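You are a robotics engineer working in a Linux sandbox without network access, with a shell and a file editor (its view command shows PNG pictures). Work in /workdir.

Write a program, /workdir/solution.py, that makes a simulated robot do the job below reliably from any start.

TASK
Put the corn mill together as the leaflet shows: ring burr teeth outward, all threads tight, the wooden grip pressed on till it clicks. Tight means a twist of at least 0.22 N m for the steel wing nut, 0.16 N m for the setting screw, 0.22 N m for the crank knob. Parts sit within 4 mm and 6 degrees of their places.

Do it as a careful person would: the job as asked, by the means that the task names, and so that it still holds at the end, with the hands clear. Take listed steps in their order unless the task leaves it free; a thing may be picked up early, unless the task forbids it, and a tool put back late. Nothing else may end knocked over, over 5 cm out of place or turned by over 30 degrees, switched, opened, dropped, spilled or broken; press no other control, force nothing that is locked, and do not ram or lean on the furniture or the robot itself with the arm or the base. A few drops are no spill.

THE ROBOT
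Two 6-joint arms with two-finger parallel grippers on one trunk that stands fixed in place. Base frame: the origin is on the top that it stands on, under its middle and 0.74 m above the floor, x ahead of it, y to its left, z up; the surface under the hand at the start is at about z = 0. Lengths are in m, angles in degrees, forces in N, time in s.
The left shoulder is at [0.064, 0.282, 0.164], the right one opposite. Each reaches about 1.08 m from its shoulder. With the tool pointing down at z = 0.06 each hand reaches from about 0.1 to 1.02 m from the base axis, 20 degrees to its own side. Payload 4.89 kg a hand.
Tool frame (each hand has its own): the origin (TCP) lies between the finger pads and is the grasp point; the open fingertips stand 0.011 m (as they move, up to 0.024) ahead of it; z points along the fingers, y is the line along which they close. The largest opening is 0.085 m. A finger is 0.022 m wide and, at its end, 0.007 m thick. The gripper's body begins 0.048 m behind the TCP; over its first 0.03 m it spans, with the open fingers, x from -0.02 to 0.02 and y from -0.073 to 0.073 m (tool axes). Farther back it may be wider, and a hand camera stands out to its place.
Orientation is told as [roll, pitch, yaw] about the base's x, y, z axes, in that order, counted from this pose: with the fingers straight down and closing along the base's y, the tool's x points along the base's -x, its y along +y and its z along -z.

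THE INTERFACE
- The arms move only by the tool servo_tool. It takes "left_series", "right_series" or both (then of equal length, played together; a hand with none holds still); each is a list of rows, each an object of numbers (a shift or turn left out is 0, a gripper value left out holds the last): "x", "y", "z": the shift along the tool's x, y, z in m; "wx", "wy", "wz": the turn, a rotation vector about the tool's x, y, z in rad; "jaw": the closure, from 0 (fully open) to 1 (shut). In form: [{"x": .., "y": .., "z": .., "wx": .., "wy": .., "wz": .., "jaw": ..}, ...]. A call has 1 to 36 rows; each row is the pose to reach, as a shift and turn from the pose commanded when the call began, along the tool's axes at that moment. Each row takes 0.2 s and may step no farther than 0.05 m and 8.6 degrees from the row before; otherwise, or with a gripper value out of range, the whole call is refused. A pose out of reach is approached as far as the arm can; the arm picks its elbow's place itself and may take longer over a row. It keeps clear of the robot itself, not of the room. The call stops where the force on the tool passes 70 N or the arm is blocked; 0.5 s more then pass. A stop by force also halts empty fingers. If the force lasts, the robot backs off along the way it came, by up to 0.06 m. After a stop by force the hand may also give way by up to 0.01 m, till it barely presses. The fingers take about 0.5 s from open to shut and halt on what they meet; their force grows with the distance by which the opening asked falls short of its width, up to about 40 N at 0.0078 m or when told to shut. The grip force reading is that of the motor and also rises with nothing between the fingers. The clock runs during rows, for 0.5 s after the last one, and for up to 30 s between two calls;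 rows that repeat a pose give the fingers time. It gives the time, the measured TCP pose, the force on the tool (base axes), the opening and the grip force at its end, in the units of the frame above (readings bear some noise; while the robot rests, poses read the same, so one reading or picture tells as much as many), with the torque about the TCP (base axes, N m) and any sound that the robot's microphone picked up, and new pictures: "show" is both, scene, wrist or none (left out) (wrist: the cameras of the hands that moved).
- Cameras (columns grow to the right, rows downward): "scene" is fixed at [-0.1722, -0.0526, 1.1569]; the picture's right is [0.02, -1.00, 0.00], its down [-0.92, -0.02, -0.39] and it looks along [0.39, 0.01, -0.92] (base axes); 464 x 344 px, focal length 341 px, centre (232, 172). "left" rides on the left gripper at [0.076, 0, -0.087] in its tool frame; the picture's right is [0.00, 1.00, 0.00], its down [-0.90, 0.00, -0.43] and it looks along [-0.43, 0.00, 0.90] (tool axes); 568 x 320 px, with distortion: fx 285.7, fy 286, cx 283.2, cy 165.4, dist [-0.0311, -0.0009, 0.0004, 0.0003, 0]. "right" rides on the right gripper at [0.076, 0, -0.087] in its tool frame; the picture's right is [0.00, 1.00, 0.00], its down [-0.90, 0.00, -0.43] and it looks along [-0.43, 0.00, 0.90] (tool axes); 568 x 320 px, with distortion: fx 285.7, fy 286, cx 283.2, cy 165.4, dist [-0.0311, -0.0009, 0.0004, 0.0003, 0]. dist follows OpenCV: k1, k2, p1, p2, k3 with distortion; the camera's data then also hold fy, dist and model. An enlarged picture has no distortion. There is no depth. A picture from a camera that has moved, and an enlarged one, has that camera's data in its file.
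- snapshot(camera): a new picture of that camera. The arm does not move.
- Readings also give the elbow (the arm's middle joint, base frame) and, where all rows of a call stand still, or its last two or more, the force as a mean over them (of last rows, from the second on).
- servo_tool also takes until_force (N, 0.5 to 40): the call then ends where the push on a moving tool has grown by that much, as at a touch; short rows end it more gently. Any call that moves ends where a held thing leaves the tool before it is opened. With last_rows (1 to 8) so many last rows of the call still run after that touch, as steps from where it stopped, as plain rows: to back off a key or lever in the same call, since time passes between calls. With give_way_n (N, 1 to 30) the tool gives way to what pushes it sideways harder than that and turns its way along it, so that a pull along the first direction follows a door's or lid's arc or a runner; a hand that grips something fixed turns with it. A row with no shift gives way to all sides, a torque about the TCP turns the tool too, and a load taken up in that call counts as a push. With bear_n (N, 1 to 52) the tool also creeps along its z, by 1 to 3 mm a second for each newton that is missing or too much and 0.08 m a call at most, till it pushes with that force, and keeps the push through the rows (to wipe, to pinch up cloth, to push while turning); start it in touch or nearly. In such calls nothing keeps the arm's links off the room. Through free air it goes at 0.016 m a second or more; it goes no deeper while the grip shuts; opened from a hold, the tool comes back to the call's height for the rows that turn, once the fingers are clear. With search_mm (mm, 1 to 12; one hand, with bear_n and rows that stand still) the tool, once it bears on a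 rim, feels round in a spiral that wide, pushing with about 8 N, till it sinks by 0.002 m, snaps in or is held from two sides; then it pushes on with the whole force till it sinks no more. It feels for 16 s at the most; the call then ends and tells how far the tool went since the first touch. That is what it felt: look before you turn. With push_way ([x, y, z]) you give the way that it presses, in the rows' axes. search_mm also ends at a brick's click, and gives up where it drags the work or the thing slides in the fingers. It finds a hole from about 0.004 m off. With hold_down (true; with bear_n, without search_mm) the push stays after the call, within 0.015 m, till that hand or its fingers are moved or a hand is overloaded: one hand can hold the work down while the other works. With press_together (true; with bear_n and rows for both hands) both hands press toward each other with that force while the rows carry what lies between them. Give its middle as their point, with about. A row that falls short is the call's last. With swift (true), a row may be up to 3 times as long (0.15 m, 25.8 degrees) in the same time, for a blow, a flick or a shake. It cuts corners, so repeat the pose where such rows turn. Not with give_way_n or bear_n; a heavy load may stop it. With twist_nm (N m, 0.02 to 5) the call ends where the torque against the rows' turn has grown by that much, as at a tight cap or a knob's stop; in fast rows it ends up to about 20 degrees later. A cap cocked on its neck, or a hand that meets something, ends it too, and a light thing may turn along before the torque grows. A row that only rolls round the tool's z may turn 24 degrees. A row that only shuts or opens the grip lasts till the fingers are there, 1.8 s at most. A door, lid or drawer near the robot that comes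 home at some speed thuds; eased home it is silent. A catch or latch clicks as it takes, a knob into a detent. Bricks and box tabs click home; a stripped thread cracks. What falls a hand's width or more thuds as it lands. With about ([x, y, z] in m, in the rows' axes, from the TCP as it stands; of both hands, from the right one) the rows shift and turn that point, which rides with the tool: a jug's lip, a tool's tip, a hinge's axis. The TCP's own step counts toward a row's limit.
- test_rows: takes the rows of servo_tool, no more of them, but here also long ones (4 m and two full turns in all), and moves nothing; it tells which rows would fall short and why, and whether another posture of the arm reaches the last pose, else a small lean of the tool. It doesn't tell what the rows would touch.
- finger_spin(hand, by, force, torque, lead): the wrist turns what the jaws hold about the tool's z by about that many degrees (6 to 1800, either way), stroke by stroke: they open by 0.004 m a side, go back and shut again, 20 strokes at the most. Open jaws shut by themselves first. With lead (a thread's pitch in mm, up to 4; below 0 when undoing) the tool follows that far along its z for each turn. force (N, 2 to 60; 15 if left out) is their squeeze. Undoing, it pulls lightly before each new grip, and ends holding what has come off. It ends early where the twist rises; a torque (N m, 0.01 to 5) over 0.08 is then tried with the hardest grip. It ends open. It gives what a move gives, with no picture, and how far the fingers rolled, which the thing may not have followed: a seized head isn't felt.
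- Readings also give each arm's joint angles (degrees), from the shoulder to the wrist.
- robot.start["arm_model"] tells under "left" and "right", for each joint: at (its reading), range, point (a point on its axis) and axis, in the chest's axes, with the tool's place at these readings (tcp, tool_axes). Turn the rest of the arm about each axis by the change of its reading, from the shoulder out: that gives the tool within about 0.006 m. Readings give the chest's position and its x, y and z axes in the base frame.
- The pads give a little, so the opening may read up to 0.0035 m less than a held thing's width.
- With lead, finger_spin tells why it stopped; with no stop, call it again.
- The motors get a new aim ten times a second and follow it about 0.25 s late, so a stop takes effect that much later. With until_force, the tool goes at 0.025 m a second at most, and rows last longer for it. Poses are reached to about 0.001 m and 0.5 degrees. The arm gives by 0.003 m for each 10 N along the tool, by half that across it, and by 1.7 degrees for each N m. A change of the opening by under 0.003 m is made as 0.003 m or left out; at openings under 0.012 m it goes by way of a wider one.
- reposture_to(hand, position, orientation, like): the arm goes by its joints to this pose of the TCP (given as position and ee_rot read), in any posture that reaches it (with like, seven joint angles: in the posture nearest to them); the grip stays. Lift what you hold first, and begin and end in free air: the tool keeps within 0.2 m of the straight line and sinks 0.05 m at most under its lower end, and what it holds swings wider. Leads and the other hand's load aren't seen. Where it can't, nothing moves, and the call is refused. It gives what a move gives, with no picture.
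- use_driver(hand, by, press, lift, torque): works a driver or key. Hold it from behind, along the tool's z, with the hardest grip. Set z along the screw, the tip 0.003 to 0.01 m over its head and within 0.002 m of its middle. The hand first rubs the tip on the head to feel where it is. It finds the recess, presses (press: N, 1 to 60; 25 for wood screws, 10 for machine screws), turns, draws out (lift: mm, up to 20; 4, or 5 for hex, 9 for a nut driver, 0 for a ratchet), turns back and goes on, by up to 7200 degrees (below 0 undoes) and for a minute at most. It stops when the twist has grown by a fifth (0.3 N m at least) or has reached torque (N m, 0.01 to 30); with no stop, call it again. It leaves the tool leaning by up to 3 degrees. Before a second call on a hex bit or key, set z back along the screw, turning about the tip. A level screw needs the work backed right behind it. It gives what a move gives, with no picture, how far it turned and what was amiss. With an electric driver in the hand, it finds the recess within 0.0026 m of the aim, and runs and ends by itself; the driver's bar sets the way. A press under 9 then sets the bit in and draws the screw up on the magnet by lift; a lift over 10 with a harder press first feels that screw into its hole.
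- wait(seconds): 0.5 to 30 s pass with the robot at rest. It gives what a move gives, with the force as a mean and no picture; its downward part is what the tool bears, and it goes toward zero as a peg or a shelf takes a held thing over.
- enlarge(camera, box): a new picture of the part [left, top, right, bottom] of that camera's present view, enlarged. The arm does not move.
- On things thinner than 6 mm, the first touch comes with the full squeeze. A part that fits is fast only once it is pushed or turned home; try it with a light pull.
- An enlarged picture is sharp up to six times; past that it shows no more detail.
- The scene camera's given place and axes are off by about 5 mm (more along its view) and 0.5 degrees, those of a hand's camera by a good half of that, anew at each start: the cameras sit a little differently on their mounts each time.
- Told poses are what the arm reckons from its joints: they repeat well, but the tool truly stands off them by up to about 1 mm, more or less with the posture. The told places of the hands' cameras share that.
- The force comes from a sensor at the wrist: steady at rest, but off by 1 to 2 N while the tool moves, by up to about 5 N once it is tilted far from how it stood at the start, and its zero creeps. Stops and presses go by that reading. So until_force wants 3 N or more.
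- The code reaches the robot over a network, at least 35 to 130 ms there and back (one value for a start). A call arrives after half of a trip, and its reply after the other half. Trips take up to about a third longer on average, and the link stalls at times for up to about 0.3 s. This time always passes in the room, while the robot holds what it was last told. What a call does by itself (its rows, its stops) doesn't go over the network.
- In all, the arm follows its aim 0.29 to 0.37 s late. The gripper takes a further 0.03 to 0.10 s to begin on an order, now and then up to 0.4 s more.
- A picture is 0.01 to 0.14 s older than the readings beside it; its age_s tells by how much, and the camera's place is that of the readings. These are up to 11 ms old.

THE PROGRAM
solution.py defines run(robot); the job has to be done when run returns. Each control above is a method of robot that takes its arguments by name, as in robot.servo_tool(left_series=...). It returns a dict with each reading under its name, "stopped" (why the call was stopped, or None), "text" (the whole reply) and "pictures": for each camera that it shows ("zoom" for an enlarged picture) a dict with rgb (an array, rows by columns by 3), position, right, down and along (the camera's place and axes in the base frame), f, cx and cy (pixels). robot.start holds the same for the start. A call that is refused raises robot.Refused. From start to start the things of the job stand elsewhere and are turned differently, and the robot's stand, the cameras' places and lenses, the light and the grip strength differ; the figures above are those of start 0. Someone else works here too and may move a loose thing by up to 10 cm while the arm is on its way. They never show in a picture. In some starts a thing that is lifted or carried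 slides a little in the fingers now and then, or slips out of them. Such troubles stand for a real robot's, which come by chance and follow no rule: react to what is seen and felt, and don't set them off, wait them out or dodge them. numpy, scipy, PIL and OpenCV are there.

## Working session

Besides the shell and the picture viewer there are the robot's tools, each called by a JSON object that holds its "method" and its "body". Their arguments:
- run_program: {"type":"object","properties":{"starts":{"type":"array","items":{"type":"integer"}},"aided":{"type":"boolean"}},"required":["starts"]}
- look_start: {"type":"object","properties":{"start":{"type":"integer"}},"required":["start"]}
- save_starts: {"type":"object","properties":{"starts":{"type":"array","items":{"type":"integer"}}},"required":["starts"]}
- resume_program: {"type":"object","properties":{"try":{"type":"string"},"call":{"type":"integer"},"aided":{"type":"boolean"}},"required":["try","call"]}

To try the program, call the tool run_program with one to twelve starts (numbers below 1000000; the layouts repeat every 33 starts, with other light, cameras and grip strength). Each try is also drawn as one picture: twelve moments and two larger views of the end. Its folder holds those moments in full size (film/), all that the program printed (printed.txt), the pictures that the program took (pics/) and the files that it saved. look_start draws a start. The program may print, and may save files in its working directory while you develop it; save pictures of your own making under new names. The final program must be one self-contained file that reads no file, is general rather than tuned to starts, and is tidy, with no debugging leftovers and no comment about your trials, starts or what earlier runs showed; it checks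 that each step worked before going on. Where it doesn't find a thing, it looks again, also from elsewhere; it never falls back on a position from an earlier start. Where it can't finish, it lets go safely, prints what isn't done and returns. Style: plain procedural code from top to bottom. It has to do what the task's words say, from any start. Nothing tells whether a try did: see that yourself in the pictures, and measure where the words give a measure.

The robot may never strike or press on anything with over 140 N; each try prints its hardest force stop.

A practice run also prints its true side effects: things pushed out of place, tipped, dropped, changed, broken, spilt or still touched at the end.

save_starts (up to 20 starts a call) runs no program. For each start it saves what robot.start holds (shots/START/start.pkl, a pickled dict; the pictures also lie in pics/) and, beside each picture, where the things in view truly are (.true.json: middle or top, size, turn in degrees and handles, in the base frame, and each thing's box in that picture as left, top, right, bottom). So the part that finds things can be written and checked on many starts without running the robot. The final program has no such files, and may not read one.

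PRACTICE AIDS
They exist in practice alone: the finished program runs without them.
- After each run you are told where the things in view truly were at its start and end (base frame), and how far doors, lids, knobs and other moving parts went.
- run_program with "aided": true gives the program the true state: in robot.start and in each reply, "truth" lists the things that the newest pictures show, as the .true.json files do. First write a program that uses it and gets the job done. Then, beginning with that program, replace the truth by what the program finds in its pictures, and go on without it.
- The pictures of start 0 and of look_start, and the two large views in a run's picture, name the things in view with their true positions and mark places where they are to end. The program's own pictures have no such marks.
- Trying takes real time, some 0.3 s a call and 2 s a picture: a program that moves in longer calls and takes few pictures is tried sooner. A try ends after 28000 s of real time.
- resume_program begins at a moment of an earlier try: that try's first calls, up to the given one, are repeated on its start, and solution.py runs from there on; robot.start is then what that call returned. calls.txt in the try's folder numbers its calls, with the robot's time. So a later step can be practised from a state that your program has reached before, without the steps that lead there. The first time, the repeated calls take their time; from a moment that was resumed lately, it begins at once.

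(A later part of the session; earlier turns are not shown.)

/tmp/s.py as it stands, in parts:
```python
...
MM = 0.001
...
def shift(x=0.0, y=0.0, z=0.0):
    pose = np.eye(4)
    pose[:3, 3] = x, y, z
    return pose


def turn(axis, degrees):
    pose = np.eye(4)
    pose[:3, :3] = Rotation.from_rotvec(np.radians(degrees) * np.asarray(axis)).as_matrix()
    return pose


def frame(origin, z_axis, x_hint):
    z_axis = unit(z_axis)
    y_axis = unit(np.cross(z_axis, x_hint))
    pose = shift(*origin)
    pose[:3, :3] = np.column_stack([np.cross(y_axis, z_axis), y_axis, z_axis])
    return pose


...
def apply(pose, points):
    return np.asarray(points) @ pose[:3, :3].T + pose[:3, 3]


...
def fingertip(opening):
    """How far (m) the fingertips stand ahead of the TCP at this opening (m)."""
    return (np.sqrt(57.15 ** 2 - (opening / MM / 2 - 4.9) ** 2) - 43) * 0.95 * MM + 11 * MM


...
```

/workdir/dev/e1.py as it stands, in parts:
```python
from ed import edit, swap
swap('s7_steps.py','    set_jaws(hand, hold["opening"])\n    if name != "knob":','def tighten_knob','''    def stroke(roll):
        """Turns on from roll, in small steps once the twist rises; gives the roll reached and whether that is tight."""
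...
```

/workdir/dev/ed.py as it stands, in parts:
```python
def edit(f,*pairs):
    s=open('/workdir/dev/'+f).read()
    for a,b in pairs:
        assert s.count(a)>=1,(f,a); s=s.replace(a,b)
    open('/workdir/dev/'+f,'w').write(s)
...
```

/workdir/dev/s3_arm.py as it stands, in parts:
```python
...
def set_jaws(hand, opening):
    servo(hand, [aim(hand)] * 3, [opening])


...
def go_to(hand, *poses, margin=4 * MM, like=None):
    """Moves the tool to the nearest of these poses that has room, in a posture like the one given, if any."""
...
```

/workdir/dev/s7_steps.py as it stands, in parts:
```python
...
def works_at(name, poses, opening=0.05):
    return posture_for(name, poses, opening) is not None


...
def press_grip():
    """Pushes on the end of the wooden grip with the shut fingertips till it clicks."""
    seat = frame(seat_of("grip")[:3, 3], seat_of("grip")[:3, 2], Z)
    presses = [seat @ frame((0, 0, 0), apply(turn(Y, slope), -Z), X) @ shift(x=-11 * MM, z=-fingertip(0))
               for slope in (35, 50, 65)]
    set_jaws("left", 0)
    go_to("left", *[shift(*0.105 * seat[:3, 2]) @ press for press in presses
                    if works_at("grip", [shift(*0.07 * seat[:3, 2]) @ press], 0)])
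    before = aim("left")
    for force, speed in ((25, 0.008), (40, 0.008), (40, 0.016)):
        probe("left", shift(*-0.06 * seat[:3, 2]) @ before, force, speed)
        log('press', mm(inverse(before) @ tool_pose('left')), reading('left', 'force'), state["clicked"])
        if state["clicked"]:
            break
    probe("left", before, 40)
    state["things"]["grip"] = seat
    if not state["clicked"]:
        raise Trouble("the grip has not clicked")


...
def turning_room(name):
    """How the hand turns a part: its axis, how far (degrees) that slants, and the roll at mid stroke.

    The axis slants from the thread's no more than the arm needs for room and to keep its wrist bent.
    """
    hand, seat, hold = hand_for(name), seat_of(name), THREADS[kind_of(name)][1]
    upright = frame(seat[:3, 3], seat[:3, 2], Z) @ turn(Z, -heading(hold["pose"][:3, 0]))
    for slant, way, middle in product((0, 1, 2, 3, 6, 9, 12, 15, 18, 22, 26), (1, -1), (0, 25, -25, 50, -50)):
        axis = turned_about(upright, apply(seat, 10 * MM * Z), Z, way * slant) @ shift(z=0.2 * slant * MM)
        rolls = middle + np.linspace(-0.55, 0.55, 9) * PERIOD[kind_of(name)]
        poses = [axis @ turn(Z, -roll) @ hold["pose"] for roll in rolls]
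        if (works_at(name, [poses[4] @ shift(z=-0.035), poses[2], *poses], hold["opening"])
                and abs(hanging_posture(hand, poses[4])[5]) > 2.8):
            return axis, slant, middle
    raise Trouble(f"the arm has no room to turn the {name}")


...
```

```bash
cd /workdir; cat dev/s4_find.py dev/s5_look.py
```

```text
# ---------------------------------------------------------------- finding things on the table

# mean and spread of log red/green, log blue/green and log green, less those of the table
COLOURS = {"steel": ((0.19, 0.16, -0.4), (0.085, 0.16, 2.0)), "table": ((0, 0, 0), (0.06, 0.12, 1.5)),
           "red": ((1.0, 0.08, -0.8), (0.35, 0.2, 1.5)), "wood": ((0.4, -0.17, 0), (0.1, 0.13, 0.8)),
           "brass": ((0.45, -0.7, -0.5), (0.2, 0.3, 1.3)), "paper": ((0.18, 0.13, 0.5), (0.08, 0.12, 0.4))}
COLOURS_OF = {"yoke": ["red"], "crank": ["red"], "block": ["wood"], "grip": ["wood"], "screw": ["brass"],
              "knob": ["steel", "brass"], "leaflet": ["paper", "steel"]}
# the turn about its own z that leaves a thing looking the same (0: any)
PERIOD = {"ring": 0, "hub": 0, "hopper": 0, "grip": 0, "yoke": 180, "nut": 180, "screw": 180,
          "knob": 120, "block": 90, "auger": 90, "crank": 360, "mill": 360, "leaflet": 360}
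# the ways up that a thing can rest, the usual one first: the tilt from its z, and the heading from its x
WAYS_UP = {"mill": [(90, 0)], "leaflet": [(0, 0)], "block": [(0, 0)], "ring": [(0, 0), (90, 0)], "auger": [(90, 9)],
           "hub": [(0, 0), (147, 0), (180, 0)], "yoke": [(0, 0), (104, 0), (180, 0)],
           "nut": [(0, 0), (94, 72), (94, 108), (119, 90), (180, 0)],
           "screw": [(90, 90), (90, 70), (90, 110), (106, 90), (0, 0)],
           "crank": [(0, 0), (90, 89), (90, -89), (156, 180)], "knob": [(0, 0), (56, 0), (90, 0), (180, 0)],
           "grip": [(90, 0)], "hopper": [(0, 0), (64, 0), (180, 0)]}
THINGS = ("mill", "leaflet", "hopper", "yoke", "crank", "block", "grip", "hub", "ring",
          "auger", "screw", "knob", "nut 1", "nut 2")
TABLE = np.array([(-0.1, -0.66), (0.82, 0.68)])


def resting(kind, tilt, toward):
    """The pose of a thing that rests on the table this way up."""
    pose = turn(Y, -tilt) @ turn(Z, -toward)
    return shift(z=AXIS_HEIGHT if kind == "mill" else -apply(pose, outline_of(kind, 2 * MM))[:, 2].min()) @ pose


def middle_of(name, pose):
    points = apply(pose, outline_of(name))
    middle = (points.min(0) + points.max(0)) / 2
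    return middle, length(points - middle).max()


def likeness(view, colour):
    """Per pixel, how well it matches a colour (0 to 1)."""
    if colour not in view["maps"]:
        smooth = cv2.GaussianBlur(view["rgb"].astype(np.float32), (0, 0), 1.0)
        red, green, blue = np.log(smooth + 8).transpose(2, 0, 1)
        tones = np.dstack([red - green, blue - green, green])
        table = tones[..., 0] < np.percentile(tones[..., 0], 10) + 0.06
        mean, spread = COLOURS[colour]
        off = (tones - np.median(tones[table], axis=0) - mean) / spread
        view["maps"][colour] = (1.4 * np.exp(-0.5 * (off ** 2).sum(2)) - 0.1).clip(0, 1).astype(np.float32)
    return view["maps"][colour]


def evidence(view, kind):
    """Per pixel, how much its colour speaks for this kind of thing (-0.5 to 0.5)."""
    colours = COLOURS_OF.get(kind, ["steel"])
    match = np.max([likeness(view, colour) for colour in colours], 0)
    return (match - likeness(view, "table")) / 2 if "steel" in colours else match - 0.5


def placed(names):
    return [(shape_of(name), state["things"][name]) for name in names if name in state["things"]]


def others_than(name, pose=None):
    """The other things, or only those that may hide this one at pose."""
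    return placed(each for each, at in state["things"].items() if each != name and (
        pose is None or length(at[:2, 3] - pose[:2, 3]) < SIZES[kind_of(each)] + SIZES[kind_of(name)] + 0.06))


def uncovered(view, things):
    """1 for the pixels that show neither the robot nor one of things."""
    mask = np.ones(view["rgb"].shape[:2], np.uint8)
    for shape, pose in [*view["fingers"], *things]:
        for solid in shape:
            points = apply(pose, edge_points([{**solid, "rims": (1, 1)}], X, 3 * MM)[0])
            pixels = project(view, points).clip(-9000, 9000).astype(np.int32)
            cv2.fillConvexPoly(mask, cv2.convexHull(pixels), 0)
    for ball in view["robot"]:
        if apply(inverse(camera_pose(view)), ball[:3])[2] > 0.1:
            cv2.circle(mask, project(view, ball[:3]).astype(int).tolist(),
                       int(ball[3] / pixel_size(view, ball[:3])), 0, -1)
    return cv2.erode(mask, np.ones((5, 5))).astype(np.float32)


def spread_out(points, count):
    return points[np.random.default_rng(0).permutation(len(points))[:count]]


@lru_cache(maxsize=None)
def probe_points(kind, way_up):
    """Points in a thing that rests this way up, and points just beside it."""
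    pose = resting(kind, *way_up)
    edges = apply(pose, outline_of(kind, 2 * MM))
    low, high = edges.min(0), edges.max(0)
    if kind == "leaflet":
        high[0] = low[0] + 30 * MM
    step, band = np.clip((high - low).max() / 50, MM, 4 * MM), min(11 * MM, SIZES[kind] / 4)
    axes = [np.arange(a - band, b + band, step) for a, b in zip(low, high)]
    grid = np.stack(np.meshgrid(*axes, indexing="ij"), -1)
    away = distance_to(grid, SHAPES[kind], pose)
    top = (grid[..., 2] - 10 * (away >= 0) - 1000 * away.clip(0)).argmax(2)
    points = np.take_along_axis(grid, top[..., None, None], 2)[:, :, 0]
    nearest = away.min(2)
    return (spread_out(points[nearest < 0], 80),
            spread_out(points[(nearest > band / 4) & (nearest < band)], 80))


def guesses(name, views, ways_up, area, cell):
    """The poses within an area (two corners) at which a thing would match the views in colour."""
    kind = kind_of(name)
    low, size, pad = area[0], ((area[1] - area[0]) / cell).astype(int), int(1.3 * SIZES[kind] / cell) + 2
    colour = set(COLOURS_OF.get(kind, ["steel"]))
    alike = [each for each in state["things"]
             if each != name and (each in THINGS[:3] or colour & set(COLOURS_OF.get(each, ["steel"])))]
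    masks = [uncovered(view, placed(alike)) for view in views]
    sources = [np.dstack([mask * evidence(view, kind), mask]) for view, mask in zip(views, masks)]

    @lru_cache(maxsize=None)
    def layer(level):
        total = np.zeros((*(size[::-1] + 2 * pad), 2), np.float32)
        plane = np.array([[cell, 0, low[0] - pad * cell], [0, cell, low[1] - pad * cell],
                          [0, 0, 4 * cell * level], [0, 0, 1]])
        for view, source in zip(views, sources):
            lens = np.vstack([np.column_stack([view["f"] * np.eye(2), view["centre"]]), Z])
            total += cv2.warpPerspective(source, lens @ inverse(camera_pose(view))[:3] @ plane,
                                         total.shape[1::-1], flags=cv2.WARP_INVERSE_MAP | cv2.INTER_LINEAR)
        return total[..., 0] / np.maximum(total[..., 1], 1)

    def mean_at(points):
        cells = np.round(points / cell / (1, 1, 4)).astype(int) + (pad, pad, 0)
        return sum(layer(level)[y:y + size[1], x:x + size[0]] for x, y, level in cells) / len(points)

    found = []
    for way_up in ways_up:
        inside, beside = probe_points(kind, way_up)
        period = 360 if way_up[0] % 180 else max(PERIOD[kind], 1)
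        yaws = np.arange(0, period, np.clip(0.6 / SIZES[kind], 6, 15))
        scores = np.array([mean_at(apply(turn(Z, yaw), inside)) - mean_at(apply(turn(Z, yaw), beside))
                           for yaw in yaws])
        for _ in range(6):
            index, y, x = np.unravel_index(scores.argmax(), scores.shape)
            found.append((scores[index, y, x], shift(low[0] + x * cell, low[1] + y * cell)
                          @ turn(Z, yaws[index]) @ resting(kind, *way_up)))
            near = np.abs(wrap(yaws - yaws[index], period)) < period / 8
            scores[near, max(y - 8, 0):y + 9, max(x - 8, 0):x + 9] = -1
    found.sort(key=lambda guess: -guess[0])
    return [guess for guess in found[:14] if guess[0] > found[0][0] - 0.2]


def play_on_table(pose, slide, yaw, lift=1.0, tilt=1.0):
    upward = pose[2, :3] ** 2
    return np.r_[slide * (1 - upward) + lift * upward, yaw * upward + tilt * (1 - upward)]


def best_view(name, views, pose):
    def worth(view):
        seen = len(visible_edges(view, shape_of(name), pose, others_than(name, pose))[0])
        return seen * unit(camera_pose(view)[:3, 3] - pose[:3, 3])[2] ** 2
    return max(views, key=worth)


def search(name, views, ways_up):
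    """The matches for a thing in views from afar, best first: how sure each is (0 to 1) and its pose."""
    found = []
    for score, pose in guesses(name, views, ways_up, TABLE, 2.5 * MM):
        pose, share = fit([best_view(name, views, pose)], shape_of(name), pose,
                          play_on_table(pose, 6, 12), others_than(name, pose), 5.0)
        found.append((score * share, pose))
    return sorted(found, key=lambda match: -match[0])


def overlap(name, views, pose):
    """How well (0 to 1) a thing at pose covers the patch of its colour in the views."""
    middle, radius = middle_of(name, pose)
    steps = np.linspace(-1.15, 1.15, 44) * radius
    both = either = 0.0
    for view in views:
        eye = camera_pose(view)[:3, 3]
        behind = apply(frame(middle, middle - eye, X + 0.1 * Z), [(x, y, 0) for x in steps for y in steps])
        behind = eye + 1.6 * (behind - eye)
        pixels = project(view, behind)
        free = in_picture(view, pixels) & ~hidden(behind, eye, [*view["fingers"], *others_than(name, pose)])
        covered = hidden(behind, eye, [(shape_of(name), pose)])[free]
        coloured = (0.5 + 2 * sample(evidence(view, kind_of(name)), pixels[None])[0, free]).clip(0, 1)
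        both += np.minimum(covered, coloured).sum()
        either += np.maximum(covered, coloured).sum()
    return both / max(either, 30)


def face_points(view, name, pose, radius, height):
    """Pixels on a circle round a thing's axis, the circle's directions there, and which of them show."""
    points = circle_points(radius, height, 0.5 * MM)
    world = apply(pose, points[:, :3])
    pixels = project(view, world)
    along = unit(project(view, apply(pose, points[:, :3] + 1e-4 * points[:, 3:])) - pixels)
    screens = [(shape_of(name), pose), *view["fingers"], *others_than(name, pose)]
    return pixels, along, in_picture(view, pixels) & ~hidden(world, camera_pose(view)[:3, 3], screens)


def brass_mismatch(view, pose):
    """How far (0 to 1) the brass in the view differs from what the foot of a knob at pose would show."""
    pixels, _, seen = face_points(view, "knob", pose, 6.5 * MM, 0)
    top, _, top_seen = face_points(view, "knob", pose, 6.5 * MM, 20.3 * MM)
    brass = likeness(view, "brass")
    return np.mean(seen * (1 - sample(brass, pixels[None])[0]) / 2 + top_seen * sample(brass, top[None])[0])


def toothiness(view, pose):
    """How much more of its contrast the ring burr's outer face has round the ring than across it."""
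    pixels, along, seen = map(np.concatenate, zip(*[face_points(view, "ring", pose, radius * MM, 9 * MM)
                                                    for radius in (32, 35, 38, 41)]))
    if seen.mean() < 0.2:
        return 0.0
    around, across = [edge_strength(view, pixels[None, seen], normals[None, seen], 0.9).mean()
                      for normals in (along, along[:, ::-1] * [1, -1])]
    return around / (across + 1e-4)


def make_out(name, views, place):
    """How a thing near place lies, whichever way up, from close views: how sure that is and its pose."""
    kind, found = kind_of(name), []
    area = place[:2] + np.array([[-1], [1]]) * (SIZES[kind] + 0.02)
    for _, pose in guesses(name, views, WAYS_UP[kind], area, np.clip(SIZES[kind] / 25, MM, 2.5 * MM)):
        near = others_than(name, pose)
        for reach, tilt in ((4.0, 0.5), (8.0 if SIZES[kind] > 0.04 else 4.0, 15), (3.0, 15)):
            play = play_on_table(pose, 5, 12, 0.4 * tilt, tilt)
            pose, share = fit(views, shape_of(name), pose, play, near, reach)
            sunk = max(0, -apply(pose, outline_of(name))[:, 2].min() - 2 * MM)
            doubt = 0.002 * tilt + 20 * sunk
            if kind == "knob":
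                doubt += 0.2 * np.mean([brass_mismatch(view, pose) for view in views])
            found.append((share * overlap(name, views, pose) - doubt, pose))
    sureness, pose = max(found, key=lambda match: match[0])
    log('made out', name, round(sureness, 2), pose[:3, 3], 'up', round(np.degrees(np.arccos(pose[2, 2]))), round(heading(pose[2, :3])), 'alt', max([(round(float(a), 2), round(np.degrees(np.arccos(q[2, 2])))) for a, q in found if q[:3, 2] @ pose[:3, 2] < 0.9], default=None))
    if kind == "ring":
        sides = [pose, pose @ shift(z=9 * MM) @ turn(X, 180)]
        log('teeth', [[round(float(toothiness(view, side)), 1) for view in views] for side in sides])
        pose = max(sides, key=lambda side: max(toothiness(view, side) for view in views) or 2.0)
    return sureness, pose


# ---------------------------------------------------------------- looking round

# where a camera stands, and the place on the table that it looks at; the first three make the survey
LOOKOUTS = {
    "right": [((0.20, -0.17, 0.55), (0.15, -0.27)), ((0.43, -0.30, 0.55), (0.48, -0.33)),
              ((0.30, -0.06, 0.55), (0.27, -0.02)), ((0.30, -0.32, 0.40), (0.36, -0.02)),
              ((0.42, -0.12, 0.50), (0.56, -0.14)), ((0.40, -0.52, 0.55), (0.45, -0.56))],
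    "left": [((0.20, 0.17, 0.55), (0.15, 0.28)), ((0.40, 0.34, 0.55), (0.44, 0.35)),
             ((0.42, 0.04, 0.55), (0.49, -0.02)), ((0.38, 0.34, 0.40), (0.34, 0.02)),
             ((0.55, 0.32, 0.55), (0.68, 0.28)), ((0.24, 0.08, 0.50), (0.05, 0.05))]}


def views_from(hand, sights, target, radius):
    """Pictures of target from those of the sights (eye, up) that the hand can get to."""
    views = []
    for eye, up in sights:
        with suppress(Trouble):
            if has_room(hand, sighting_pose(eye, target, up), 0.015):
                go_to(hand, sighting_pose(eye, target, up), margin=0.015)
                views.append(picture(hand, target, radius))
    return views


def look_out(hand, index):
    eye, target = LOOKOUTS[hand][index]
    return views_from(hand, [(eye, -X)], np.r_[target, 0], 0.19)


def note(name, views, least):
    """Searches the views for a thing, first the usual way up, and notes where it is."""
    ways_up = WAYS_UP[kind_of(name)]
    sureness, pose = search(name, views, ways_up[:1])[0]
    if sureness < 0.3 and ways_up[1:]:
        sureness, pose = search(name, views, ways_up)[0]
    log('note', name, round(sureness, 2), pose[:3, 3], round(pose[2, 2], 2))
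    if sureness > least:
        state["things"][name] = pose
    return sureness > least


def calibrate(hand, views):
    """Fits the mill, and how the hand's camera sits on its mount, to these views and the earlier ones."""
    mount, mill = state["mounts"][hand], state["things"]["mill"]
    mount["views"] += views
    for reach in (6.0, 2.0):
        mill, share = fit(mount["views"], SHAPES["mill"], mill, play_on_table(mill, 5, 3, 1.0, 0.2),
                          placed(state["fitted"]), reach, [mount])
    if share < 0.5:
        raise Trouble("the mill is not where it seemed to be")
    change = mill @ inverse(state["things"]["mill"])
    for name in ("mill", *state["fitted"]):
        state["things"][name] = change @ state["things"][name]


def survey():
    """Finds the mill and the things round it."""
    outermost_first = sorted(HANDS, key=lambda hand: -joints(hand)[0])
    views = [view for hand in outermost_first for view in look_out(hand, 0)]
    note("hopper", views, 0.4)
    for hand in HANDS:
        park(other(hand))
        views += look_out(hand, 1) + look_out(hand, 2)
        if "mill" not in state["things"] and not note("mill", views, 0.2):
            raise Trouble("the mill is not to be seen")
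        middle = apply(state["things"]["mill"], (-0.02, 0, -0.03))
        inward = side_of(hand) * Y
        above = [(middle + (0.03, 0, 0.38), -X), (middle + (-0.09, 0, 0.36) - 0.05 * inward, inward - 0.3 * X),
                 (middle + 0.34 * Z - 0.2 * inward, -inward), (middle + 0.28 * Z - 0.22 * inward, Z)]
        note("leaflet", views, 0.15)
        close = views_from(hand, above, middle, 0.11)
        calibrate(hand, close)
        views += close
    for name in THINGS[1:]:
        note(name, views, 0.2)
    # which face of the ring burr is up can only be told from close by
    if "ring" in state["things"]:
        forget("ring", state["things"]["ring"])


def viewpoints(hand, points, screens, distances, leans):
    """Postures in which the hand's camera sees points: what each is worth, the way to it from them, and it."""
    target = (points.min(0) + points.max(0)) / 2
    options = []
    for far, lean, yaw in product(distances, leans, range(0, 360, 30)):
        way = apply(turn(Z, yaw) @ turn(Y, lean), Z)
        eye = target + far * way
        worth = -2 * hidden(points, eye, screens).mean() - 4 * far
        options += [(worth - effort_to(hand, angles) / 500, way, angles) for up in (X, -X, Y, -Y)
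                    for angles in postures(hand, sighting_pose(eye, target, up + 0.5 * Z)) if abs(angles[5]) > 15]
    return options


def examine(name, pose):
    """Looks at what seems to be a thing from three sides: how sure it is to be that, and its pose."""
    middle, radius = middle_of(name, pose)
    points, views, ways = spread_out(apply(pose, outline_of(name)), 40), [], []
    for hand in hands_near(middle):
        clear_for(hand)
        options = viewpoints(hand, points, others_than(name, pose), (0.24, 0.3, 0.38), (12, 30, 42))
        while options and len(views) < 3:
            options.sort(key=lambda option: option[0] + min([0.7, *[length(option[1] - way) for way in ways]])
                         - 3 * abs(option[1][2] - 0.87))
            _, way, angles = options.pop()
            if clearance(hand, angles, WIDE_OPEN)[0] > 0.02:
                travel(hand, angles)
                views.append(picture(hand, middle, radius + 0.025))
                ways.append(way)
        if len(views) == 3:
            break
    return make_out(name, views, middle) if views else (0.0, pose)


def hands_near(place):
    return HANDS if place[1] > 0 else HANDS[::-1]


def clear_for(hand):
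    """Gets the other arm out of the way, and the hand's fingers out of its camera's sight."""
    park(other(hand))
    if opening_of(hand) < 0.08:
        set_jaws(hand, WIDE_OPEN)


def take_stock(view, views):
    """Finds the loose things again that a new view shows to have moved."""
    for name in THINGS[2:]:
        pose = state["things"].get(name)
        if pose is not None and name not in state["fitted"]:
            points = apply(pose, outline_of(name))
            pixels = project(view, points)
            if (in_picture(view, pixels).all() and sample(uncovered(view, others_than(name)), pixels[None]).min() > 0
                    and overlap(name, [view], pose) < 0.25):
                log('gone', name)
                forget(name, pose)
                note(name, views, 0.3)


def look_for(name):
    """Looks over the table till it finds a thing, first where it was last, and sees how it lies."""
    last = state["last seen"].get(name, shift(0.3))[:3, 3] * [1, 1, 0]
    views, examined = [], []
    for tour, hand in product(([None, 1, 2, 0], [3, 4, 5]), hands_near(last)):
        for index in tour:
            clear_for(hand)
            over = np.clip(last - 0.04 * X, (0.2, -0.35, 0.48), (0.45, 0.35, 0.48))
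            for view in views_from(hand, [(over, -X)], last, 0.17) if index is None else look_out(hand, index):
                views.append(view)
                take_stock(view, views)
                for sureness, pose in search(name, views, WAYS_UP[kind_of(name)]):
                    middle = middle_of(name, pose)[0]
                    if sureness > max(0.3 - 0.02 * len(views), 0.1) and all(
                            length(middle - place) > 0.03 for place, _, _ in examined):
                        log('candidate', name, round(sureness, 2), middle)
                        examined.append((middle, *examine(name, pose)))
                        log_truth(name)
                        break
                _, sureness, pose = max(examined, key=lambda each: each[1], default=(None, 0, None))
                if sureness > (0.38 - 0.015 * len(views)) * (0.66 if kind_of(name) == "nut" else 1):
                    state["things"][name] = pose
                    return
    raise Trouble(f"the {name} is nowhere to be seen")
```

```bash
cd /workdir; cat dev/s6_hand.py; cat data/sol_dev.py; cat build.py; cat dev/ed.py
```

```text
# ---------------------------------------------------------------- holds

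def grasp(width, tips, z_axis, x_axis, spare=20):
    """A hold across width (mm), with the middle of the fingertips at tips (mm) in the part's frame."""
    pose = frame(np.multiply(tips, MM), z_axis, x_axis) @ shift(z=-fingertip(width * MM))
    return {"pose": pose, "width": width * MM, "opening": (width + spare) * MM, "cost": 0}


def turned(holds, angles):
    """The holds, turned about the part's z."""
    return [{**hold, "pose": turn(Z, angle) @ hold["pose"]} for hold in holds for angle in angles]


def either_way(holds):
    """The holds with the camera on either side."""
    return [{**hold, "pose": hold["pose"] @ turn(Z, angle)} for hold in holds for angle in (0, 180)]


def tilted(holds, angles):
    """The holds, tilted along the pads so that the fingertips' lower corners stay as high as before."""
    found = []
    for hold, angle in product(holds, angles):
        corner = shift(x=-np.sign(angle) * 11 * MM, z=fingertip(hold["width"]))
        inward = shift(x=np.clip(angle / 45, -1, 1) * 11 * MM)
        found.append({**hold, "pose": hold["pose"] @ inward @ corner @ turn(Y, angle) @ inverse(corner)})
    return found


def all_round(name, holds):
    """The holds in every turn that is the same to the part."""
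    return turned(holds, range(0, 360, PERIOD[kind_of(name)] or 30))


SLANTS = (0, 12, -12, 22, -22)
# how a part that rests as usual is held when it is put on
HOLDS = {
    "ring": either_way(tilted([grasp(21, (0, 35.2, 4.0), -Z, X, 16)], SLANTS)),
    "auger": turned([grasp(40, (-15, 0, 50), -X, Z)], [9, -11, 29]),
    "hub": tilted([grasp(30, (0, 0, 9.2), -Z, X)], SLANTS),
    "yoke": tilted([grasp(28, (0, 0, 1.5), -Z, Y)], SLANTS),
    "nut": tilted([grasp(34, (0, 0, 5), -Z, Y, 16)], (0, -20, 20, -40, 40)),
    "screw": tilted([grasp(40, (0, 0, 5), -Z, Y, 16)], (0, -20, 20, -40, 40)),
    "crank": [grasp(16, (-30, 0, 1.5), -Z, X),
              *tilted([{**grasp(16, (-30, 0, 1.5), -Z, -X), "cost": 1000}], (0, -15))],
    "knob": either_way(tilted([grasp(32.5, (3.1, 0, 5), -Z, Y)], SLANTS)),
    "grip": (tilted([grasp(29, (-12, 0, 42), -X, Z)], (-20, -35))
             + tilted([grasp(29, (-12, 0, 42), -X, -Z)], [55])),
    "hopper": either_way([grasp(3.8, (0, 58, 78.5), -Z, X)]),
}
# where else a part can be pinched: the width and the middle (mm), and the line along which the fingers close
ACROSS = [apply(turn(Z, angle), Y) for angle in (0, 25, -25, 60, -60, 90)]
PINCHES = {
    "ring": [(21, (0, 35.2, 7), Y), (21, (0, 35.2, 2), Y), (9, (0, 38, 4.5), Z)],
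    "auger": [(40, (0, 0, z), line) for z in (25, 45, 65) for line in ACROSS[:3]],
    "hub": [(30, (0, 0, 20), Y), (7.2, (0, 37, 3.6), Z), (7.2, (0, 39, 3.6), Z + 0.5 * Y)],
    "yoke": [*[(28, (0, y, z), X) for y in (0, 28, 52) for z in (1, 6.5)],
             (7.5, (0, 35, 3.75), Z), (22, (0, 0, 14), Y)],
    "nut": [*[(34, (0, 0, 12.5), X + slant * Y) for slant in (0, 0.3, -0.3)],
            *[(14, (0, 0, 5), line) for line in ACROSS[:3]]],
    "screw": [*[(40, (0, 0, 15), X + slant * Y) for slant in (0, 0.3, -0.3)],
              *[(7, (0, 0, -14), line) for line in ACROSS]],
    "crank": [*[(16, (x, 0, 6), Y) for x in (-30, -50, -68)], (10, (-45, 0, 7), Z),
              *[(32, (0, 0, 7), line) for line in ACROSS[:3]], *[(10, (-95, 0, 35), line) for line in ACROSS]],
    "knob": [(32.5, (3.1, 0, 13), X), (35.2, (-6.3, 0, 11), Y), (35.2, (-6.3, 0, 15), Y)],
    "grip": [(29, (0, 0, z), Y) for z in (20, 36, 54)],
    "hopper": [(3.8, (0, 58, 85), Y), (45, (0, 0, 6), Y)],
}


def hand_for(name):
    return "left" if name in ("crank", "knob", "grip", "hopper") else "right"


def lowest(balls, ups):
    """How far balls reach down, for each of these ways up."""
    return (balls[:, :3] @ np.atleast_2d(ups).T - balls[:, 3:]).min(0)


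def hand_at(pose, opening):
    return placed_balls(pose[None], hand_balls(opening))[0]


def spare_holds(name):
    """Holds for a part as it lies now: each of its pinches from all sides, as deep as there is room."""
    kind, pose, holds = kind_of(name), state["things"][name], []
    floor = apply(pose, outline_of(name, 2 * MM))[:, 2].min()
    floor *= floor > 2 * MM
    for (width, middle, line), spin, angle in product(PINCHES[kind], range(0, 360, PERIOD[kind] or 30),
                                                      range(-60, 61, 15)):
        across = apply(turn(Z, spin), unit(line))
        centred = (frame(apply(turn(Z, spin), middle) * MM, across, -pose[2, :3] + 1e-3 * X)
                   @ frame((0, 0, 0), X, Y) @ turn(Y, angle))
        if (pose @ centred)[2, 2] > -0.4:
            continue
        for aside in {0, np.sign(angle) * 7 * MM}:
            tool = centred @ shift(x=aside, z=-fingertip(width * MM))
            room = (lowest(hand_at(pose @ tool, width * MM), Z)[0] - floor) / -(pose @ tool)[2, 2]
            for depth in np.arange(min(room - 0.3 * MM, 10 * MM), 2 * MM, -2 * MM):
                balls = np.vstack([hand_at(tool @ shift(z=depth), (width + more) * MM) for more in (5, 14)])
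                if (distance_to(balls[:, :3], SHAPES[kind], np.eye(4)) > balls[:, 3]).all():
                    holds.append({"pose": tool @ shift(z=depth), "width": width * MM, "opening": (width + 14) * MM,
                                  "cost": 250 - 15000 * depth + 5000 * abs(aside) + 300 * abs(across @ pose[2, :3])})
                    break
    return either_way(holds)


def as_held(name, hold):
    """A part's pose in the tool's frame; the hub burr, pinched askew by its faces, comes to lie flat on the pads."""
    tool = hold["pose"]
    if name == "hub" and abs(tool[2, 1]) > 0.5:
        tool = turned_about(tool, apply(tool, 0.018 * Z), tool[:3, 0], np.degrees(np.arctan(tool[2, 2] / tool[2, 1])))
    return inverse(tool)


@lru_cache(maxsize=None)
def ways_to_set_down(kind):
    """Ways up from which a part settles to rest; how far each leaves it from the usual one or lets it tip;
    and how far the part reaches down in each."""
    points, ups, costs = outline_of(kind, 2 * MM), [], []
    falls = np.array([0, 10, 20, 35, 45] + [60, 70] * (kind in ("yoke", "crank")))
    for (tilt, toward), spin, way in product(WAYS_UP[kind] + [(180, 0)] * (kind == "ring"),
                                             range(0, 360, PERIOD[kind] if PERIOD[kind] > 90 else 15),
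                                             range(0, 360, 45)):
        leaning = apply(turn(Z, toward + spin) @ turn(Y, tilt) @ turn(Z, way),
                        np.outer(np.sin(np.radians(falls)), X) + np.outer(np.cos(np.radians(falls)), Z))
        heights = -((points - points.mean(0)) @ leaning.T).min(0)
        count = max(1, np.cumprod(np.diff(heights) > 0).sum())
        ups += list(leaning[:count])
        costs += list(10 * abs(tilt - WAYS_UP[kind][0][0]) + 15 * falls[:count])
    return np.array(ups), np.array(costs), (points @ np.transpose(ups)).min(0)


def best_way_up(name, tool, width):
    """The best way up in which a tool, at this pose in a part's frame, can set it down; and how bad that is."""
    ups, costs, foot = ways_to_set_down(kind_of(name))
    balls = np.vstack([hand_at(tool, width + more) for more in (0, 14 * MM)]) * [1, 1, 1, 1.15]
    steepness = -ups @ tool[:3, 2]
    finger_under, hand_too_low = np.abs(ups @ tool[:3, 1]), (foot - MM - lowest(balls, ups)).clip(0)
    costs = costs + 300 * (1 - steepness) + 5000 * (steepness < 0.48) + 400 * finger_under + 1e6 * hand_too_low
    return ups[costs.argmin()], costs.min()


def way_to_take(name, hand, holds, suits=None):
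    """The handiest hold that suits and that the hand has room for, with the posture before it; or None."""
    at, far, found = state["things"][name], rest_of(other(hand)), []
    middle = middle_of(name, at)[0]

    def awkwardness(hold):
        pose = at @ hold["pose"]
        return hold["cost"] + 300 * length(pose[:2, 2]) + 3000 * length((apply(pose, 0.015 * Z) - middle)[:2])

    for hold in sorted(holds, key=awkwardness):
        pose = at @ hold["pose"]
        balls = hand_at(pose, hold["opening"])
        if found and awkwardness(hold) + 100 > min(way["cost"] for way in found):
            break
        if (pose[2, 2] > -0.4 or lowest(balls, Z) < -0.5 * MM or room_around(balls[None], [name]) < 1.5 * MM
                or any(np.less(gap(pose, failed), (4 * MM, 5)).all() for failed in state["failed holds"])):
            continue
        for angles, above in product(postures(hand, pose), postures(hand, pose @ shift(z=-0.06))):
            if np.abs(above - angles).max() < 30:
                room = min(*clearance(hand, between(angles, above, 5), hold["opening"], None, [name], -0.02, far),
                           *clearance(hand, above, WIDE_OPEN, far=far))
                if room > 1.5 * MM and (suits is None or suits(hold)):
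                    cost = awkwardness(hold) + effort_to(hand, angles) + 20000 * max(0.015 - room, 0)
                    found.append({**hold, "cost": cost, "above": above})
    return min(found, key=lambda way: way["cost"], default=None)


# ---------------------------------------------------------------- taking things and putting them down

def look_closely(name, hand):
    """Fits a thing on the table to a picture from close by; tells whether it is still as it was."""
    before, kind = state["things"][name], kind_of(name)
    middle, radius = middle_of(name, before)
    starts = [before] + [before @ shift(z=71.1 * MM) @ turn(Y, 180) @ turn(Z, 180)] * (kind == "grip")
    play = play_on_table(before, 5, 8 if PERIOD[kind] or abs(before[2, 2]) < 0.95 else 0, 0.2, 0.3)
    views = [picture(hand, middle, radius + 0.015)]
    pose, share = max([best_fit(views, shape_of(name), starts, play, others_than(name, before), reach)
                       for reach in (4.0, 1.5)], key=lambda match: match[1])
    log('close', name, mm(inverse(before) @ pose), round(share, 2), joints(hand))
    state["things"][name] = pose
    if share < (0.4 if kind in ("nut", "knob", "auger") else 0.52):
        forget(name, before)
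    return name in state["things"] and gap(before, pose)[0] < 8 * MM


def take(name, hand, way):
    """Tries to pick a thing up from the table; tells whether the hand has it."""
    clear_for(hand)
    travel(hand, way["above"])
    if not look_closely(name, hand):
        return False
    goal = state["things"][name] @ way["pose"]
    set_jaws(hand, way["opening"])
    settle(hand, goal @ shift(z=-0.035))
    if probe(hand, goal, 6, 0.02) < 2 * MM:
        set_jaws(hand, way["width"] - 8 * MM)
    log('closed', name, hand, opening_of(hand), way["width"], mm(inverse(goal) @ tool_pose(hand)), reading(hand, 'force'), 'tool', goal[:3, 2].round(2))
    forget(name, state["things"][name])
    if abs(opening_of(hand) - way["width"] + 0.5 * MM) < 3 * MM:
        state["held"][hand] = (name, as_held(name, way))
        set_jaws(hand, 0)
    else:
        state["failed holds"].append(goal)
        set_jaws(hand, way["opening"])
    glide(hand, shift(z=0.01) @ goal @ shift(z=-0.04), 20)
    return bool(state["held"][hand])


def let_go(hand, spare=14 * MM):
    name, in_hand = state["held"][hand]
    state["things"][name] = tool_pose(hand) @ in_hand
    state["held"][hand] = None
    set_jaws(hand, opening_of(hand) + spare)


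def set_down(hand, drop):
    """Lowers the load, by drop at the most, till it touches; then lets go."""
    name = state["held"][hand][0]
    probe(hand, shift(z=-drop) @ aim(hand), 5, 0.012)
    log('set down', name, load_pose(hand)[:3, 3], apply(load_pose(hand), outline_of(name))[:, 2].min().round(4), reading(hand, 'force'))
    let_go(hand)
    glide(hand, aim(hand) @ shift(z=-0.05))


# the room that the work takes at the two ends of the mill, in its frame
WORK_SPACE = {"right": [box(-140, 50, -90, 90, 0, 95), box(-85, 50, -120, 120, 0, 450)],
              "left": [box(-140, 50, -75, 75, -330, -100), box(-85, 50, -120, 120, -520, -100)]}


def free_places(name, pose):
    """Places on the table for a thing that rests as at pose, the best first."""
    mill, side = state["things"]["mill"], -side_of(hand_for(name))
    places = np.array([(x, side * y, 0) for x in np.arange(0.16, 0.61, 0.02) for y in np.arange(-0.1, 0.5, 0.02)])
    middle, radius = middle_of(name, pose)
    balls = np.stack([np.column_stack([places + height * Z, np.full(len(places), radius)])
                      for height in (0.01, 0.12)], 1)
    room = np.min([room_around(balls, [name]), length(places[:, :2]) - radius - 0.14,
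                   0.55 - radius - np.abs(places[:, 1] - mill[1, 3]),
                   *[length(places[:, :2] - arm_base(hand)[:2]) - radius - 0.21 for hand in HANDS],
                   *[distance_to(places + 0.1 * Z, boxes[:1 + (middle[2] > 0.025)], mill) - radius + 0.03
                     for boxes in WORK_SPACE.values()]], 0)
    return places[np.argsort(0.05 * length(places - (0.4, side * 0.2, 0)) - room)][:25]


def put_aside(hand, up):
    """Puts the load down in the open, this way up in its own frame, turned as is handy."""
    name, in_hand = state["held"][hand]
    rest = resting(kind_of(name), np.degrees(np.arccos(np.clip(up[2], -1, 1))), heading(up))
    rest = shift(*-middle_of(name, rest)[0][:2]) @ rest
    times_moved = sum(each == name for each, _ in state["used pinches"])
    rest = turn(Z, 50 * times_moved - 90 * side_of(hand_for(name)) - heading(rest[:3, 2])) @ rest
    for place, yaw in product(free_places(name, rest), (0, 45, -45, 90, -90, 135, -135, 180)):
        goal = shift(*place) @ turn(Z, yaw) @ rest @ inverse(in_hand)
        for angles, above in product(postures(hand, goal), has_room(hand, shift(z=0.03) @ goal, 0.02)):
            if above[5] > 20 and np.abs(above - angles).max() < 20 and postures(hand, goal @ shift(z=-0.05)) and (
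                    clearance(hand, angles, WIDE_OPEN, floor=-0.03)[0] > 0.01):
                travel(hand, above)
                return set_down(hand, 0.05)
    raise Trouble(f"there is no room for the {name}")


def ways_to_push(name):
    """Where shut fingertips can begin to push a part over the table, and the push; the most promising first."""
    balls, options = load_balls((name, state["things"][name])), []
    foot = np.r_[balls[:, :2].mean(0), max(balls[:, 2].min(), 0)]
    overhead = np.array([(*(foot + height * Z), 0.04) for height in (0.06, 0.12)])
    for yaw, far in product(range(0, 360, 15), (0.06, 0.03)):
        way = apply(turn(Z, yaw), X)
        pushes = np.outer(np.linspace(0, far, 6), np.r_[way, 0])[:, None]
        rooms = room_around(balls + pushes, [name])
        if rooms.min() < min(rooms[0], 3 * MM) - MM:
            continue
        worth = rooms[-1] + room_around(overhead + pushes[-1:], [name])[0]
        behind = foot + way * (((balls[:, :3] - foot) @ way).min() - 0.013)
        for (lean, toward), spin in product([(0, 0), *product((20, 40), range(0, 360, 45))], (90, -90, 0, 180)):
            tool = turn(apply(turn(Z, toward), X), lean) @ turn(Z, yaw + spin) @ turn(X, 180) @ shift(z=-fingertip(0))
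            tool = shift(*behind) @ shift(z=1.5 * MM - lowest(hand_at(tool, 0), Z)[0]) @ tool
            options.append((0.0003 * lean + 0.01 * (spin % 180 == 0) - worth, tool, (far + 5 * MM) * way))
    return [option[1:] for option in sorted(options, key=lambda option: option[0])]


def push_out(name):
    """Pushes a part that lies too close to something to be pinched toward the open; tells whether it could."""
    rests = {hand: rest_of(other(hand)) for hand in HANDS}
    for (tool, push), hand in product(ways_to_push(name), hands_near(state["things"][name][:3, 3])):
        above, end = tool @ shift(z=-0.05), shift(*push) @ tool
        for path in product(*[postures(hand, pose) for pose in (above, tool, end)]):
            if np.ptp(path, axis=0).max() < 30 and all(
                    clearance(hand, between(*leg), 0, None, ignore, -0.02, rests[hand]).min() > 1.5 * MM
                    for leg, ignore in ((path[:2], ()), (path[1:], [name]))):
                log('push out', name, hand, push.round(3), tool[:3, 2].round(2))
                park(other(hand))
                set_jaws(hand, 0)
                travel(hand, path[0])
                glide(hand, tool, 5)
                forget(name, shift(*push) @ state["things"][name])
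                probe(hand, end, 8)
                glide(hand, shift(*-5 * MM * unit(push)) @ aim(hand) @ shift(z=-0.05))
                look_for(name)
                return True
    return False


def way_to_move(name):
    """The hand and the hold by which a part is best moved, with the way up to set it down in; or None."""
    holds = spare_holds(name)
    for hold in holds:
        hold["up"], cost = best_way_up(name, inverse(as_held(name, hold)), hold["width"])
        hold["cost"] += cost + 300 * state["used pinches"].count((name, hold["width"]))
    ways = [(hand, way) for hand in HANDS for way in [way_to_take(name, hand, holds)] if way]
    return min(ways, key=lambda each: each[1]["cost"], default=None)


def loose_parts():
    return [name for name in SEATS if name in state["things"] and name not in state["fitted"]]


def hindrance_to(name):
    """The loose part, if there is one that can be moved, which keeps the hands from this one."""
    things = state["things"]
    for each in loose_parts():
        if 0 < length(things[each][:3, 3] - things[name][:3, 3]) < 0.2:
            pose = things.pop(each)
            freed = way_to_move(name)
            things[each] = pose
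            if freed and way_to_move(each):
                return each


def move_aside(name):
    """Moves a part into the open and toward its usual way up, or makes way for that; tells whether it could."""
    for _ in range(5):
        if name not in state["things"]:
            look_for(name)
        hand, way = way_to_move(name) or (None, None)
        if not way:
            hindrance = hindrance_to(name)
            return move_aside(hindrance) if hindrance else push_out(name)
        log('aside', name, hand, 'up', state['things'][name][2, :3].round(2), 'to', way["up"].round(2), round(way["cost"]))
        if take(name, hand, way):
            put_aside(hand, way["up"])
            state["used pinches"].append((name, way["width"]))
            if all(abs(np.degrees(np.arccos(way["up"][2])) - tilt) > 2 for tilt, _ in WAYS_UP[kind_of(name)]):
                forget(name, state["things"][name])
                look_for(name)
            return True
    return False


def lies_on(upper, lower):
    """Whether one loose part lies on or in another."""
    above, below = [apply(state["things"][name], outline_of(name)) for name in (upper, lower)]
    outline = cv2.convexHull(below[:, :2].astype(np.float32))
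    return above[:, 2].mean() > below[:, 2].mean() and any(
        cv2.pointPolygonTest(outline, point, False) > 0 for point in above[:, :2].tolist())


def clear_way(name):
    """Moves aside the other loose parts that lie on this one, or where it and its hand have to go."""
    for each in 2 * loose_parts():
        if each in state["things"] and each != name:
            points = apply(state["things"][each], outline_of(each))
            under_shoulder = any((length(points[points[:, 2] > 0.07] - arm_base(hand)) < 0.26).any() for hand in HANDS)
            if name in state["things"] and lies_on(each, name):
                forget(each, state["things"][each])
                move_aside(each)
            elif under_shoulder or distance_to(points, WORK_SPACE[hand_for(name)], state["things"]["mill"]).min() < 0:
                move_aside(each)

import sys; sys.path.insert(0,'/workdir/dev')
from lib import run
"""builds the self-contained program: build.py [out]"""
import glob,re,sys
s=''.join(open(f).read().strip('\n')+'\n\n\n' for f in sorted(glob.glob('/workdir/dev/s[0-9]*_*.py')))
s='\n'.join(l for l in s.split('\n') if not re.match(r'\s*log(_\w+)?\(',l)).rstrip('\n')+'\n'
compile(s,'s','exec'); open(sys.argv[1] if sys.argv[1:] else '/workdir/solution.py','w').write(s)
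def edit(f,*pairs):
    s=open('/workdir/dev/'+f).read()
    for a,b in pairs:
        assert s.count(a)>=1,(f,a); s=s.replace(a,b)
    open('/workdir/dev/'+f,'w').write(s)
def swap(f,start,end,new):
    s=open('/workdir/dev/'+f).read(); a=s.index(start); b=s.index(end,a+1) if end else len(s); open('/workdir/dev/'+f,'w').write(s[:a]+new+s[b:])
```

```bash
cd /workdir/dev; python - <<'E'
from ed import edit
edit('s7_steps.py',
("product((0, 1, 2, 3, 6, 9, 12, 15, 18, 22, 26), (1, -1), (0, 25, -25, 50, -50)):",
 "product((0, 1, 2, 3, 6, 9, 12, 15, 18, 22, 26, 30), (1, -1),\n                                      (0, 25, -25, 50, -50, 68, -68)):"),
('''    presses = [seat @ frame((0, 0, 0), apply(turn(Y, slope), -Z), X) @ shift(x=-11 * MM, z=-fingertip(0))
               for slope in (35, 50, 65)]
    set_jaws("left", 0)
    go_to("left", *[shift(*0.105 * seat[:3, 2]) @ press for press in presses
                    if works_at("grip", [shift(*0.07 * seat[:3, 2]) @ press], 0)])
''','''    for yaw in (0, -20, 20):
        presses = [turn(X, yaw) @ frame((0, 0, 0), apply(turn(Y, slope), -Z), X) @ shift(x=-11 * MM, z=-fingertip(0))
                   for slope in (35, 50, 65)]
        starts = [seat @ shift(z=0.105) @ press for press in presses
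                  if works_at("grip", [seat @ shift(z=height) @ press for height in (0.105, 0.07)], 0)]
        if starts:
            break
    set_jaws("left", 0)
    go_to("left", *starts)
'''))
E
OMP_NUM_THREADS=1 timeout 500 python mock.py 25,60 - & OMP_NUM_THREADS=1 timeout 500 python mock.py 113,116 - 0.008; wait
```

```text
113 OK [ 0.31 -0.1 ] 31s drop ring 0; drop auger 90 x2; aside auger; aside grip; aside hopper; drop grip 90 x2
25 OK [ 0.32 -0.13] 33s aside yoke; !the arm has no room with the hub as it is held; aside screw; aside grip; aside hopper
116 OK [0.32 0.08] 27s aside hopper; drop yoke 0; drop nut 1 0; drop nut 1 94; aside grip; drop hopper 0
60 OK [ 0.33 -0.13] 40s !the arm has no room with the hub as it is held; aside hopper
```

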